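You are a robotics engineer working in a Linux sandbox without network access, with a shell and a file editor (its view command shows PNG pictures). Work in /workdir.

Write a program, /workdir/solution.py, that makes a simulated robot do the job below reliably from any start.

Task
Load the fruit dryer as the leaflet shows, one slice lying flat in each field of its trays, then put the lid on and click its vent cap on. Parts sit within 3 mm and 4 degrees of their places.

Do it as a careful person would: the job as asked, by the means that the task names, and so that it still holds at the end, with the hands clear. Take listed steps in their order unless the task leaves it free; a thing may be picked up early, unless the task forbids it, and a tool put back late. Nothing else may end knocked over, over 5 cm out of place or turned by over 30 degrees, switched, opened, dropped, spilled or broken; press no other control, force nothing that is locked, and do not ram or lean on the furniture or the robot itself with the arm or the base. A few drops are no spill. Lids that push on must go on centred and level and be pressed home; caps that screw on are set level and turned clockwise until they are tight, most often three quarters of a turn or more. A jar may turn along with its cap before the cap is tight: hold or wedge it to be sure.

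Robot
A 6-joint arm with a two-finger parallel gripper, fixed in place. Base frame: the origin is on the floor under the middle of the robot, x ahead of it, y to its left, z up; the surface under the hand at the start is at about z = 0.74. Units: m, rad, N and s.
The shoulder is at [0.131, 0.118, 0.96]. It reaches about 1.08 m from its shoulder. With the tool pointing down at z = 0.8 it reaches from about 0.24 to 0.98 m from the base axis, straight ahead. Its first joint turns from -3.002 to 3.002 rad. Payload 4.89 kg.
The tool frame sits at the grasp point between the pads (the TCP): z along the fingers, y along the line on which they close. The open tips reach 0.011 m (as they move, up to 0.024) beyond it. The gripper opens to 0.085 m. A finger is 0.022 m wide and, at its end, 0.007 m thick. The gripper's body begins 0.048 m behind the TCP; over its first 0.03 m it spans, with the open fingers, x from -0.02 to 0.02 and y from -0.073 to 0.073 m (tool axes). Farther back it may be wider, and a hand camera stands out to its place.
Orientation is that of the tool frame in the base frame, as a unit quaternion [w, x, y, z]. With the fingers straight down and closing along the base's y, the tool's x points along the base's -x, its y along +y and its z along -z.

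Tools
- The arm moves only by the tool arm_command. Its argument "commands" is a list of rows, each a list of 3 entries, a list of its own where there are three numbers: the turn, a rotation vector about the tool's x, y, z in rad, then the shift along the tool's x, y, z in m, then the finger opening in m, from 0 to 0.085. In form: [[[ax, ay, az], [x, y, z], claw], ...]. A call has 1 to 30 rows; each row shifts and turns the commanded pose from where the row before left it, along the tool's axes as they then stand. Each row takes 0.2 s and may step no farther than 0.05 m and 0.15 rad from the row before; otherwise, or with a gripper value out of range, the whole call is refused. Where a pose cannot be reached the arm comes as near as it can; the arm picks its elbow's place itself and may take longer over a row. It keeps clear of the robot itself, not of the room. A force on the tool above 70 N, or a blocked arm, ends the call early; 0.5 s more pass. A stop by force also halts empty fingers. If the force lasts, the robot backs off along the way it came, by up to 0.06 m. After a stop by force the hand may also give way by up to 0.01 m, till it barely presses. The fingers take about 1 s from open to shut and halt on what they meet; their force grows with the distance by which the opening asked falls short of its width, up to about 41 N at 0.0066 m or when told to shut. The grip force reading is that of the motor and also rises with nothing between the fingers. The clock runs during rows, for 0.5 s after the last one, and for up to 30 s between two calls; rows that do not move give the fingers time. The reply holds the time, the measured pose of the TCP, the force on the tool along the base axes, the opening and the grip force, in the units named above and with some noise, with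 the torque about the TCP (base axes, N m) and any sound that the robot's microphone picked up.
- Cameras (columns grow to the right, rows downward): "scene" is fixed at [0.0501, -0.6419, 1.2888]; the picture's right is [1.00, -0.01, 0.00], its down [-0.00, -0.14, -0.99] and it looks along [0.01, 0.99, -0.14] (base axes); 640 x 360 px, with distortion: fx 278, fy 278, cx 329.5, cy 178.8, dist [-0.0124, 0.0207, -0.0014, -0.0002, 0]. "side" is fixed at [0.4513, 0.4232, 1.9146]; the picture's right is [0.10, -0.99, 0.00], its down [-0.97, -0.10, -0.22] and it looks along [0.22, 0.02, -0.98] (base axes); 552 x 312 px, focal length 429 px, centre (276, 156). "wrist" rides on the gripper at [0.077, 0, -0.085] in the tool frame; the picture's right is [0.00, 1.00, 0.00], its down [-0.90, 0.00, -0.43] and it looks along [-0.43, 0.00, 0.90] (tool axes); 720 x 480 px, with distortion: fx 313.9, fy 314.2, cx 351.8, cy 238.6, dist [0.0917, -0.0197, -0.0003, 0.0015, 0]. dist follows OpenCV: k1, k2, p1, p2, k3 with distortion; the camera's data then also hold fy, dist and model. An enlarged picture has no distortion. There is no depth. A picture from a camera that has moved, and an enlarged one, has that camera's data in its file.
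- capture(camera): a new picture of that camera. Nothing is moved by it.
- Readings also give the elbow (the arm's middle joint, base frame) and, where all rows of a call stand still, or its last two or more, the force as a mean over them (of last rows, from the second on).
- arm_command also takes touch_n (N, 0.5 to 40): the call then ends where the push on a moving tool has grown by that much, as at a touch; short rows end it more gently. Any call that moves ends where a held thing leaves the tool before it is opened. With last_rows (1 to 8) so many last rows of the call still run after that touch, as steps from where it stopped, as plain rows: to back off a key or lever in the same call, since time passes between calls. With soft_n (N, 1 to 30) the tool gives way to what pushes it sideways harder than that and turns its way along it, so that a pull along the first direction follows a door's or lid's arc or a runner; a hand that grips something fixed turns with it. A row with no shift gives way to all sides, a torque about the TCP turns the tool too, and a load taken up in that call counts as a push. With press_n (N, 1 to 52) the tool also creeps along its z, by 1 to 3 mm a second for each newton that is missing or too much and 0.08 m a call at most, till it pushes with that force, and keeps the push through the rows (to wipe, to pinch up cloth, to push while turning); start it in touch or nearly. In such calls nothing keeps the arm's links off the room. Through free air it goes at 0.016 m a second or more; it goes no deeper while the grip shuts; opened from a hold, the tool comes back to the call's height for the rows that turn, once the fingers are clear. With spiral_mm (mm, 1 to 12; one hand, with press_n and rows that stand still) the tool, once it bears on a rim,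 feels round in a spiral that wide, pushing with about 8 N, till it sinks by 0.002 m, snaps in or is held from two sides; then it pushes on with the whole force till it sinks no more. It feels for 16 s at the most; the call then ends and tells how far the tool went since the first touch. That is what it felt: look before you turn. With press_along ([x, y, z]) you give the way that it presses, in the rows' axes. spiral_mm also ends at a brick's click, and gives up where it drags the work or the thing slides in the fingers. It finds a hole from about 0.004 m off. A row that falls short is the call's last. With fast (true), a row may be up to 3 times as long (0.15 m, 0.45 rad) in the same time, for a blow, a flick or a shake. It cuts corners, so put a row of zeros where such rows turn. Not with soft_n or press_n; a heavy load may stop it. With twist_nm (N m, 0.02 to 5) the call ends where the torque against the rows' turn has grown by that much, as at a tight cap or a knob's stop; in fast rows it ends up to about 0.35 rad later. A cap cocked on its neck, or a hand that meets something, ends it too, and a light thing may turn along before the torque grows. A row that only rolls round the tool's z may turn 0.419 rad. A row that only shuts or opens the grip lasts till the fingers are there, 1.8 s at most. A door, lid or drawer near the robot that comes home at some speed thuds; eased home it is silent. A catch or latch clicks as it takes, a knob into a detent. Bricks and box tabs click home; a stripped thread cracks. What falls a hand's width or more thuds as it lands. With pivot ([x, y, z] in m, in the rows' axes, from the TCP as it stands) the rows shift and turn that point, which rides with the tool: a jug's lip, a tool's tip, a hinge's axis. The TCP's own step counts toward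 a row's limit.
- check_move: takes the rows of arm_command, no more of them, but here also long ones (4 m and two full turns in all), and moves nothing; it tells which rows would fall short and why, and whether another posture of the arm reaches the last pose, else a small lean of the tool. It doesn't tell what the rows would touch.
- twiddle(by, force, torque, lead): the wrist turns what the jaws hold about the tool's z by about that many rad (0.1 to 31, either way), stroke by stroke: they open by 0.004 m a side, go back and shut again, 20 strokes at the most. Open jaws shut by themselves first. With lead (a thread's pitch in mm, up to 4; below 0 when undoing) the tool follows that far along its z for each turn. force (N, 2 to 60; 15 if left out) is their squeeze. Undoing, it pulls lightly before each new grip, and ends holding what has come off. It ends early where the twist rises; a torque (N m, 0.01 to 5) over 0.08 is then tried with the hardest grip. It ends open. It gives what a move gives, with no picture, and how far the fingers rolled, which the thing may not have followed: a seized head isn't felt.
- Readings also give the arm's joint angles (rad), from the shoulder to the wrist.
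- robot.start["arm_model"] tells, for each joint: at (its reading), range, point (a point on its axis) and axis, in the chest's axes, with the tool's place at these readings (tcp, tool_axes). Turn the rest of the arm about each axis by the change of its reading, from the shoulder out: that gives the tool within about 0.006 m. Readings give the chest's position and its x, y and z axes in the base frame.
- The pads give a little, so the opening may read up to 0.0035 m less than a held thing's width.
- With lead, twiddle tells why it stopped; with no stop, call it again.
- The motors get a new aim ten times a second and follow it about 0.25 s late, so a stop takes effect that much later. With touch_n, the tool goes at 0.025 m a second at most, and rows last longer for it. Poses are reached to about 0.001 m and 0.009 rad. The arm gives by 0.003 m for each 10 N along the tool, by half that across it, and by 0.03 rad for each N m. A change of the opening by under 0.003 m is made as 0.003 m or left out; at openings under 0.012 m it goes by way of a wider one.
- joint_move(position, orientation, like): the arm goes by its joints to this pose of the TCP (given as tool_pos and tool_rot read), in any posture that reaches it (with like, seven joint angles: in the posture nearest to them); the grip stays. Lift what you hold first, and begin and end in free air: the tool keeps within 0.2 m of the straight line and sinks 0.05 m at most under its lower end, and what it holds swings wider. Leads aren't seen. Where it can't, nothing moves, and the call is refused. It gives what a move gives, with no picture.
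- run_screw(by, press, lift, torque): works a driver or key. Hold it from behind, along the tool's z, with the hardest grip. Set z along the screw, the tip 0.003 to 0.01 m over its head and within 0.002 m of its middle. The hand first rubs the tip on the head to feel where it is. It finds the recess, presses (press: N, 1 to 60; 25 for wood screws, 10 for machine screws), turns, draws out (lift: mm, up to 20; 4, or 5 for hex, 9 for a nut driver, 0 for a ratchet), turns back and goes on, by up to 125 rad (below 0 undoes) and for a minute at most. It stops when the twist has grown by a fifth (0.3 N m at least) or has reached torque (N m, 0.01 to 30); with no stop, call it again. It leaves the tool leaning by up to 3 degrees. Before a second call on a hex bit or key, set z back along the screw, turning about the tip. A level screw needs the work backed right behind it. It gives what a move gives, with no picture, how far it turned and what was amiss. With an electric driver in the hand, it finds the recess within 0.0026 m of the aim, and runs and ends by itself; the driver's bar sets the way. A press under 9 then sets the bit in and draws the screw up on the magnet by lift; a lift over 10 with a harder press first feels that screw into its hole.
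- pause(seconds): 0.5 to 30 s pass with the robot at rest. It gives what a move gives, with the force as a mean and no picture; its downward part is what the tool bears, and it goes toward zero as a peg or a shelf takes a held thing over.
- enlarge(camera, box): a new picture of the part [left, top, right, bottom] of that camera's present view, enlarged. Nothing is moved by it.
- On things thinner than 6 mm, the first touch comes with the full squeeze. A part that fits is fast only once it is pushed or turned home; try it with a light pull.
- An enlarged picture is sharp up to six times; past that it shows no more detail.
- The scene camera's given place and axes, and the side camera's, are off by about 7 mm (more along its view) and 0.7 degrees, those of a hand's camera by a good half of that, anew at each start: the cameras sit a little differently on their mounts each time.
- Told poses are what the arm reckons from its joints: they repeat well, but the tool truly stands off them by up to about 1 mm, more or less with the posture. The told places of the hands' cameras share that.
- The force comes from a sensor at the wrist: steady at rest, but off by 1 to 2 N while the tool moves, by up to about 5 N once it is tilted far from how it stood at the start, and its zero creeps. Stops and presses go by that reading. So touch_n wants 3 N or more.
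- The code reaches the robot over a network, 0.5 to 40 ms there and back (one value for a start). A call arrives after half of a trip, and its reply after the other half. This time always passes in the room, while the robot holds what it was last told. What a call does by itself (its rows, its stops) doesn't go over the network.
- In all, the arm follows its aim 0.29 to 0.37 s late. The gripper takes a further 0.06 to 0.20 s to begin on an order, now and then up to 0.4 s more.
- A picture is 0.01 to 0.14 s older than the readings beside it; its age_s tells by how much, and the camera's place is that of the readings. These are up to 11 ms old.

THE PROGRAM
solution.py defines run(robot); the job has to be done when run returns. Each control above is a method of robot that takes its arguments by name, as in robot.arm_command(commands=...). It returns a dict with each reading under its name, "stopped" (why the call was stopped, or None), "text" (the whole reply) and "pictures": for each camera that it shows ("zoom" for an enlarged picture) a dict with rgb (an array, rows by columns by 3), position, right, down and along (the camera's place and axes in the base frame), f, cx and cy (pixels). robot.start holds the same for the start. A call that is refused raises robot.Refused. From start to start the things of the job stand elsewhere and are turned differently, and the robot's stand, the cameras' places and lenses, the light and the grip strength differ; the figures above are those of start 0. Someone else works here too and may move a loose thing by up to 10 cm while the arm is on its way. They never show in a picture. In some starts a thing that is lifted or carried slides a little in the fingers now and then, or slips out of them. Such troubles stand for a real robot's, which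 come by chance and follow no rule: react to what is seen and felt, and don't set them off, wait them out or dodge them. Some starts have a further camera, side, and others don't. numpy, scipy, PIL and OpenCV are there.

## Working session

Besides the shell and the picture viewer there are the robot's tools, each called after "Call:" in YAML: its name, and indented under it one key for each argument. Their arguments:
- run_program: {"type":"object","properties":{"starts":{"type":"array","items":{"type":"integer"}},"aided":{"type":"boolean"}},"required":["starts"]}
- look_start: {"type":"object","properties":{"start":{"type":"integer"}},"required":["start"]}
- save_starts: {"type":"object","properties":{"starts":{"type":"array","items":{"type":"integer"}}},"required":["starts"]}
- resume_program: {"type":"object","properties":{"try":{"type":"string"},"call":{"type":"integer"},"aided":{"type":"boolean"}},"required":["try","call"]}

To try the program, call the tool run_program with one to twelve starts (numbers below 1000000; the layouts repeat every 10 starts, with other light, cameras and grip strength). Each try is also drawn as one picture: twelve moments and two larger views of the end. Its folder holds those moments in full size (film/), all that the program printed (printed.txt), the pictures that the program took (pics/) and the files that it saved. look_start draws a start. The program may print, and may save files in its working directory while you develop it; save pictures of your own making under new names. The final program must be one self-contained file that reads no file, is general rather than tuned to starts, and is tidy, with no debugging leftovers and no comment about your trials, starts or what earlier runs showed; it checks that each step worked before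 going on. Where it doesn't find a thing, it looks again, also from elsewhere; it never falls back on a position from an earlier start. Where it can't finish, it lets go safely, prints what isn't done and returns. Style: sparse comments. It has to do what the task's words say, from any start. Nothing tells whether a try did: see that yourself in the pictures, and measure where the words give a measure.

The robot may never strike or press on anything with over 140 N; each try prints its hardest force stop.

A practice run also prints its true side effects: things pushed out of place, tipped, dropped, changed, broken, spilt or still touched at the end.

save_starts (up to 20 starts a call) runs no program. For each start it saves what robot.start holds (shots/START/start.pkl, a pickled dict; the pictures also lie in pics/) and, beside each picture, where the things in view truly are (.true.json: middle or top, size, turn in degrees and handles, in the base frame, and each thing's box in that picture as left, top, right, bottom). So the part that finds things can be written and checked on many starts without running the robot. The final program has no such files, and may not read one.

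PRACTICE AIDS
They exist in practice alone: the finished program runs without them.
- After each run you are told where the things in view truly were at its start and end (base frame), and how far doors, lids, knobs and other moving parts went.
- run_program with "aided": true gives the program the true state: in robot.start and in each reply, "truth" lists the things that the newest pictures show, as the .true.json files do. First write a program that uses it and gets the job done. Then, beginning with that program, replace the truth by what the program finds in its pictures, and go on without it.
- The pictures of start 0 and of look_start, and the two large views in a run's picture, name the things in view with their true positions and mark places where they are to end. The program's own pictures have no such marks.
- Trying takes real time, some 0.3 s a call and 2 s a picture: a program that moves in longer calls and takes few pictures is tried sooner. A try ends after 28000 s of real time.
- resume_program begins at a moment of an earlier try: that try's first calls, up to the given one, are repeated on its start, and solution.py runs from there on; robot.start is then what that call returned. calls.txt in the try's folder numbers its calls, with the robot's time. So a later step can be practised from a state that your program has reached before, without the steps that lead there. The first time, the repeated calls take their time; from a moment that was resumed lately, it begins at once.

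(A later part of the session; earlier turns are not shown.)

View /workdir/v/a.png

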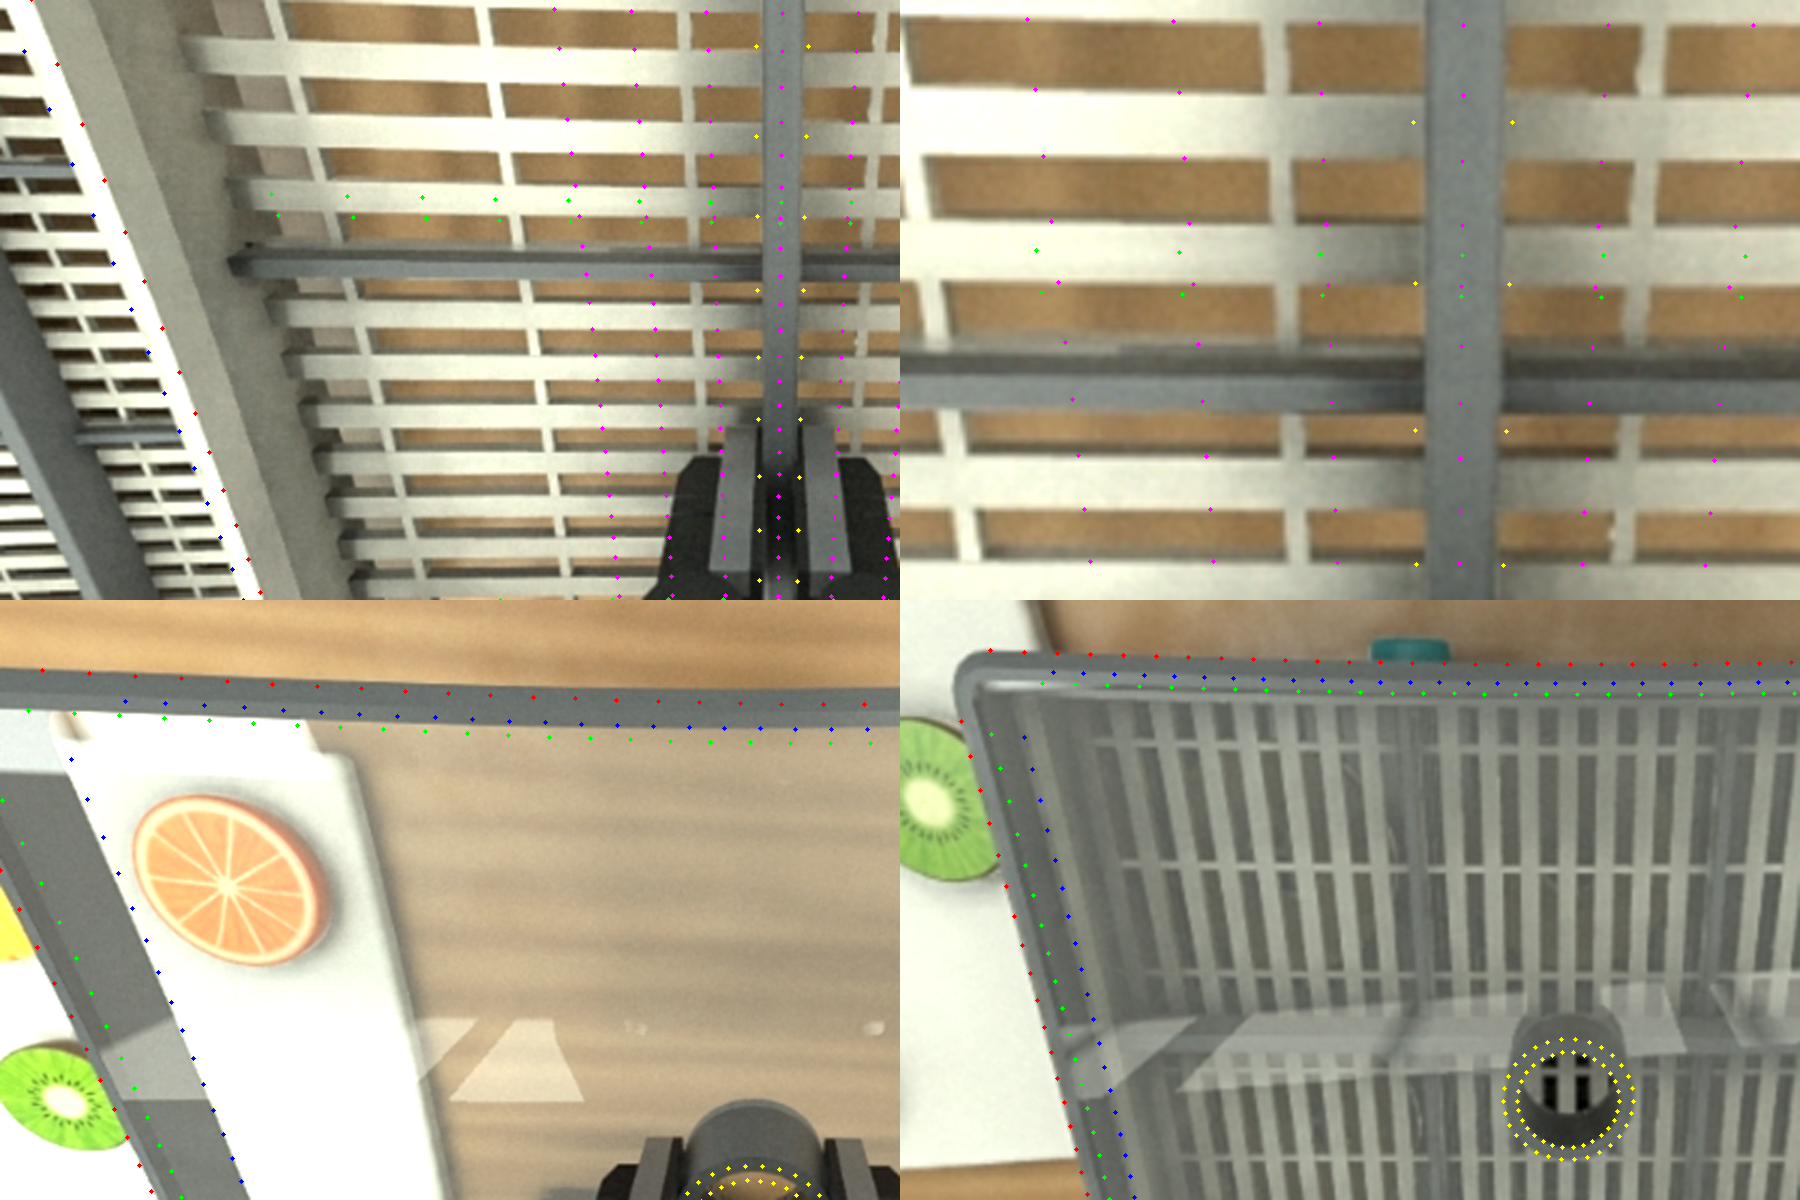

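```bash
cd /workdir; grep -v "^go" runs/006_start0/printed.txt | cut -c1-220 | head -40; grep "^go" runs/006_start0/printed.txt | awk -F'aerr' '{print $2}' | sed 's/\[[^]]*\]//' | cut -c1-170 | head -50; tail -32 runs/006_start0/solution.py
```

```text
## side [0.2797, -0.2495, 1.2001] [0.0, -0.565, 0.825, -0.001] [0.0, -0.4, 0.0] [0.07, -0.01, 0.0] 0.0585 0.1 []
## side [0.2798, -0.2504, 1.2002] [-0.002, 0.174, 0.985, -0.001] [0.4, 0.0, -0.2] [0.01, 0.05, -0.01] 0.0585 0.1 []
## above tray [0.5634, 0.7061, 0.852] [-0.001, 0.712, -0.702, -0.001] [-0.2, -0.6, -0.5] [0.08, -0.04, 0.01] 0.0304 0.0 []
## gripped [0.5635, 0.7059, 0.7746] [-0.001, 0.712, -0.702, -0.002] [0.3, -0.6, -0.1] [0.12, 0.09, 0.02] 0.0049 38.9 []
## lifted [0.5641, 0.7064, 0.8601] [0.003, 0.709, -0.705, 0.002] [-0.2, -0.1, -1.9] [0.01, -0.03, -0.01] 0.0049 38.9 []
## over [0.769, 0.4512, 0.8698] [0.001, -0.676, 0.737, -0.002] [-0.4, -0.4, -1.3] [0.04, -0.06, 0.02] 0.0049 39.1 []
## near [0.7689, 0.4489, 0.8403] [0.001, -0.676, 0.737, 0.004] [-0.1, 0.5, -1.3] [-0.08, -0.02, 0.02] 0.0049 39.0 []
time_s: 36.5
tool_pos: [0.7693, 0.4497, 0.8326]
tool_rot: [0.001, -0.674, 0.738, 0.0]
ft_force: [0.1, 0.1, 0.2]
moment: [0.23, 0.05, -0.01]
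width: 0.0049
gripper_force: 38.8
joint angles: [0.405, 0.988, 0.0, 0.892, 1.881, 1.569, -1.075]
elbow: [0.384, 0.1461, 1.1938]
joints allow a turn about the tool's z of: [4.014, -1.92]
chest position: [0.0001, -0.0001, 0.9599]
chest axes: [[1.0, 0.0, 0.0], [0.0, 1.0, 0.0], [0.0, 0.0, 1.0]]
stopped in row 11: the force on the tool changed by as much as was asked; the commanded pose now lies on the row's line, as far along as the tool got
## down 0.8324857142857144 [0.7692, 0.4498, 0.8328] [0.001, -0.674, 0.738, 0.0] [-0.5, 0.3, -0.1] [0.21, 0.0, -0.08] 0.0049 39.1 []
## open [0.7692, 0.45, 0.8321] [-0.001, -0.676, 0.737, -0.002] [0.1, -0.3, 0.0] [0.04, 0.01, 0.01] 0.0201 0.0 []
## slice gripped [0.793, 0.2598, 0.7728] [-0.001, -0.343, 0.939, 0.0] [-0.2, -0.6, -0.4] [0.08, -0.04, 0.02] 0.0559 4.4 []
## slice lifted [0.7929, 0.2589, 0.8696] [-0.001, -0.343, 0.939, 0.0] [-0.3, -0.2, -0.5] [0.03, -0.05, 0.0] 0.0559 4.4 []
## slice down 0.8263603305785124 [0.7244, 0.3789, 0.8278] [0.004, -0.339, 0.941, -0.002] [0.0, -0.7, -0.2] [0.09, 0.0, 0.01] 0.0562 4.6 []
## slice open [0.7236, 0.3792, 0.8275] [0.001, -0.343, 0.939, 0.004] [-1.2, -0.4, -0.2] [0.08, -0.04, 0.0] 0.0608 0.1 []
## slice gripped [0.7079, 0.1756, 0.7729] [-0.001, -0.342, 0.94, 0.0] [0.1, -0.1, 0.3] [0.0, 0.0, 0.01] 0.0551 36.7 []
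## slice lifted [0.7072, 0.1766, 0.8697] [0.003, -0.342, 0.94, -0.001] [0.0, -1.0, -0.6] [0.13, -0.01, -0.01] 0.0551 37.4 []
## slice down 0.8263603305785124 [0.7304, 0.4517, 0.8279] [-0.001, -0.342, 0.94, 0.0] [-0.2, -0.4, -0.3] [0.08, -0.02, 0.03] 0.0543 34.1 []
## slice open [0.7304, 0.4517, 0.8278] [-0.001, -0.342, 0.94, 0.0] [-0.4, -0.5, -0.2] [0.07, -0.04, 0.03] 0.0612 0.1 []
## slice gripped [0.6246, 0.2601, 0.7726] [-0.001, -0.342, 0.94, 0.0] [-0.4, -0.4, 0.2] [0.05, -0.05, 0.01] 0.0547 13.4 []
## slice lifted [0.625, 0.2617, 0.87] [-0.001, -0.342, 0.94, 0.0] [-0.4, -0.5, -0.9] [0.06, -0.07, 0.0] 0.0547 13.1 []
## slice down 0.8263603305785124 [0.8011, 0.372, 0.8276] [-0.002, -0.342, 0.94, -0.001] [0.0, -0.1, -0.1] [0.03, -0.02, 0.01] 0.0547 12.9 []
## slice open [0.8006, 0.372, 0.8274] [0.001, -0.342, 0.94, -0.001] [0.2, -0.2, 0.2] [0.03, 0.02, 0.01] 0.0612 0.1 []
  None F [0.1, -0.3, 0.2] w 0.0585 0.0 t 2.6 []
  None F [0.0, 0.0, -0.3] w 0.0585 0.0 t 7.2 []
  None F [0.0, -0.3, -0.2] w 0.0585 0.1 t 12.7 []
  None F [-0.3, -0.2, -0.1] w 0.0304 0.1 t 15.8 []
  None F [0.1, -0.3, -0.2] w 0.0304 0.1 t 18.9 []
  None F [-0.1, -0.7, -0.7] w 0.0049 38.2 t 20.5 []
  None F [-0.2, -0.1, -1.7] w 0.0049 38.8 t 23.8 []
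  None F [0.0, -0.6, -1.4] w 0.0049 38.9 t 28.6 []
  None F [0.2, 0.3, -1.4] w 0.0049 38.6 t 32.0 []
  stopped in row 11: the force on the tool changed by as much as was asked; the commanded pose now lies on the row's line, as far along as the tool got F [0.1, 0.1, 0.2] 
  None F [0.0, -0.5, 0.2] w 0.0201 0.1 t 39.7 []
  None F [-0.1, -0.4, 0.3] w 0.0201 0.1 t 42.5 []
  None F [0.3, -0.2, -0.1] w 0.0707 0.1 t 44.5 []
  None F [-0.2, -0.4, 0.3] w 0.0707 0.3 t 46.0 []
  stopped in row 1: the held thing left the tool; the commanded pose is now the measured one F [-0.3, -0.6, -0.3] w 0.0562 4.7 t 47.8 []
  None F [-0.1, -0.2, -0.5] w 0.0559 4.6 t 50.7 []
  None F [0.7, 0.0, -0.8] w 0.0559 4.8 t 53.8 []
  stopped in row 23: the force on the tool changed by as much as was asked; the commanded pose now lies on the row's line, as far along as the tool got F [0.1, -0.7, -0.3
  None F [-0.6, -0.5, -0.5] w 0.0608 0.0 t 62.2 []
  None F [-0.1, -0.6, -0.6] w 0.0608 0.1 t 65.3 []
  None F [0.5, -0.1, -0.9] w 0.0699 0.1 t 67.1 []
  None F [-0.1, 0.2, -0.2] w 0.0699 0.0 t 68.6 []
  None F [0.1, 0.3, 0.0] w 0.0551 36.9 t 70.3 []
  None F [0.3, -0.8, -1.0] w 0.0551 37.6 t 73.1 []
  None F [0.6, -0.2, -0.7] w 0.0543 34.4 t 77.0 []
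  stopped in row 23: the force on the tool changed by as much as was asked; the commanded pose now lies on the row's line, as far along as the tool got F [-0.4, -0.3, 0.2
  None F [-0.5, -0.3, -0.2] w 0.0612 0.0 t 85.7 []
  None F [-0.1, -0.2, -0.5] w 0.0612 0.1 t 88.7 []
  None F [0.5, 0.0, -0.4] w 0.0703 0.1 t 90.6 []
  None F [0.0, -0.2, -0.1] w 0.0703 0.0 t 92.1 []
  None F [-0.2, -0.5, 0.3] w 0.0547 13.2 t 93.8 []
  None F [-0.4, -0.2, -0.5] w 0.0547 13.2 t 96.6 []
  None F [0.1, 0.2, -0.5] w 0.0547 13.2 t 99.9 []
  stopped in row 24: the force on the tool changed by as much as was asked; the commanded pose now lies on the row's line, as far along as the tool got F [0.1, 0.1, 0.4] 
  None F [0.1, -0.1, 0.1] w 0.0612 0.0 t 108.8 []
  None F [-0.5, -0.1, -0.4] w 0.0612 0.1 t 111.8 []
        print('##', tag, r['tool_pos'], r['tool_rot'], r['ft_force'], r['moment'], r['width'], r['gripper_force'], [l for l in r['text'].split('\n') if 'sound' in l or 'heard' in l])
    sc = robot.start['pictures']['scene']
    for k, yw in enumerate((1.2, -0.35)):
        a.go([0.28, -0.25, 1.2], down(yw), 0.058); say('side')
        u, v = proj(sc, a.p)[0]
        a.snap(f'finger{k}', [int(u - 60), int(v - 45), int(u + 60), int(v + 25)], 'scene')
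    a.go([0.55, 0.3, 1.0], down())
    T = np.array([0.5638, 0.706]); B = np.array([0.769, 0.4496]); yb = np.radians(-95)
    R = down(np.radians(90.7))
    a.go([*T, 0.85], R, 0.03); say('above tray')
    a.go([*T, 0.74 + 0.008 + 0.003 + ext(0.006)], R, step=0.02)
    a.go(a.p, R, 0.0); say('gripped')
    a.go([*T, 0.86], R, step=0.02); say('lifted'); a.snap('trayheld')
    R = down(np.radians(85))
    zt = 0.74 + 0.058 + 0.011 + ext(0.006)
    a.go([*B, 0.87], R); say('over'); a.snap('trayover')
    a.go([*B, zt + 0.008], R); say('near')
    a.go([*B, zt - 0.003], R, step=0.001, touch_n=4); print(a.last['text']); say(f'down {zt}')
    a.go(a.p, R, 0.02); say('open')
    a.go([*B, 0.93], R); a.snap('trayon')
    ea = np.array([np.cos(yb), np.sin(yb)]); eb = np.array([-ea[1], ea[0]])
    for k, (S, (fa, fb), wq) in enumerate([((0.793, 0.259), (0.0745, -0.039), 0.055), ((0.708, 0.176), (0, -0.039), 0.0), ((0.625, 0.261), (0.0745, 0.039), 0.052)]):
        R = down(np.radians(40))
        zg = 0.752 + 0.0012 + ext(0.057)
        a.go([*S, 0.87], R, 0.07); a.go([*S, zg], R, step=0.025)
        a.go(a.p, R, wq); say('slice gripped')
        a.go([*S, 0.87], R); say('slice lifted'); a.snap(f'sliceheld{k}')
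        F = B + fa * ea + fb * eb; zp = 0.798 + 0.008 + 0.0012 + ext(0.057)
        a.go([*F, 0.87], R); a.snap(f'sliceover{k}')
        a.go([*F, zp - 0.002], R, step=0.002, touch_n=3); say(f'slice down {zp}'); a.snap(f'slicedown{k}')
        a.go(a.p, R, 0.061); say('slice open')
        a.go([*F, 0.9], R, step=0.02); a.snap(f'sliceafter{k}')
```

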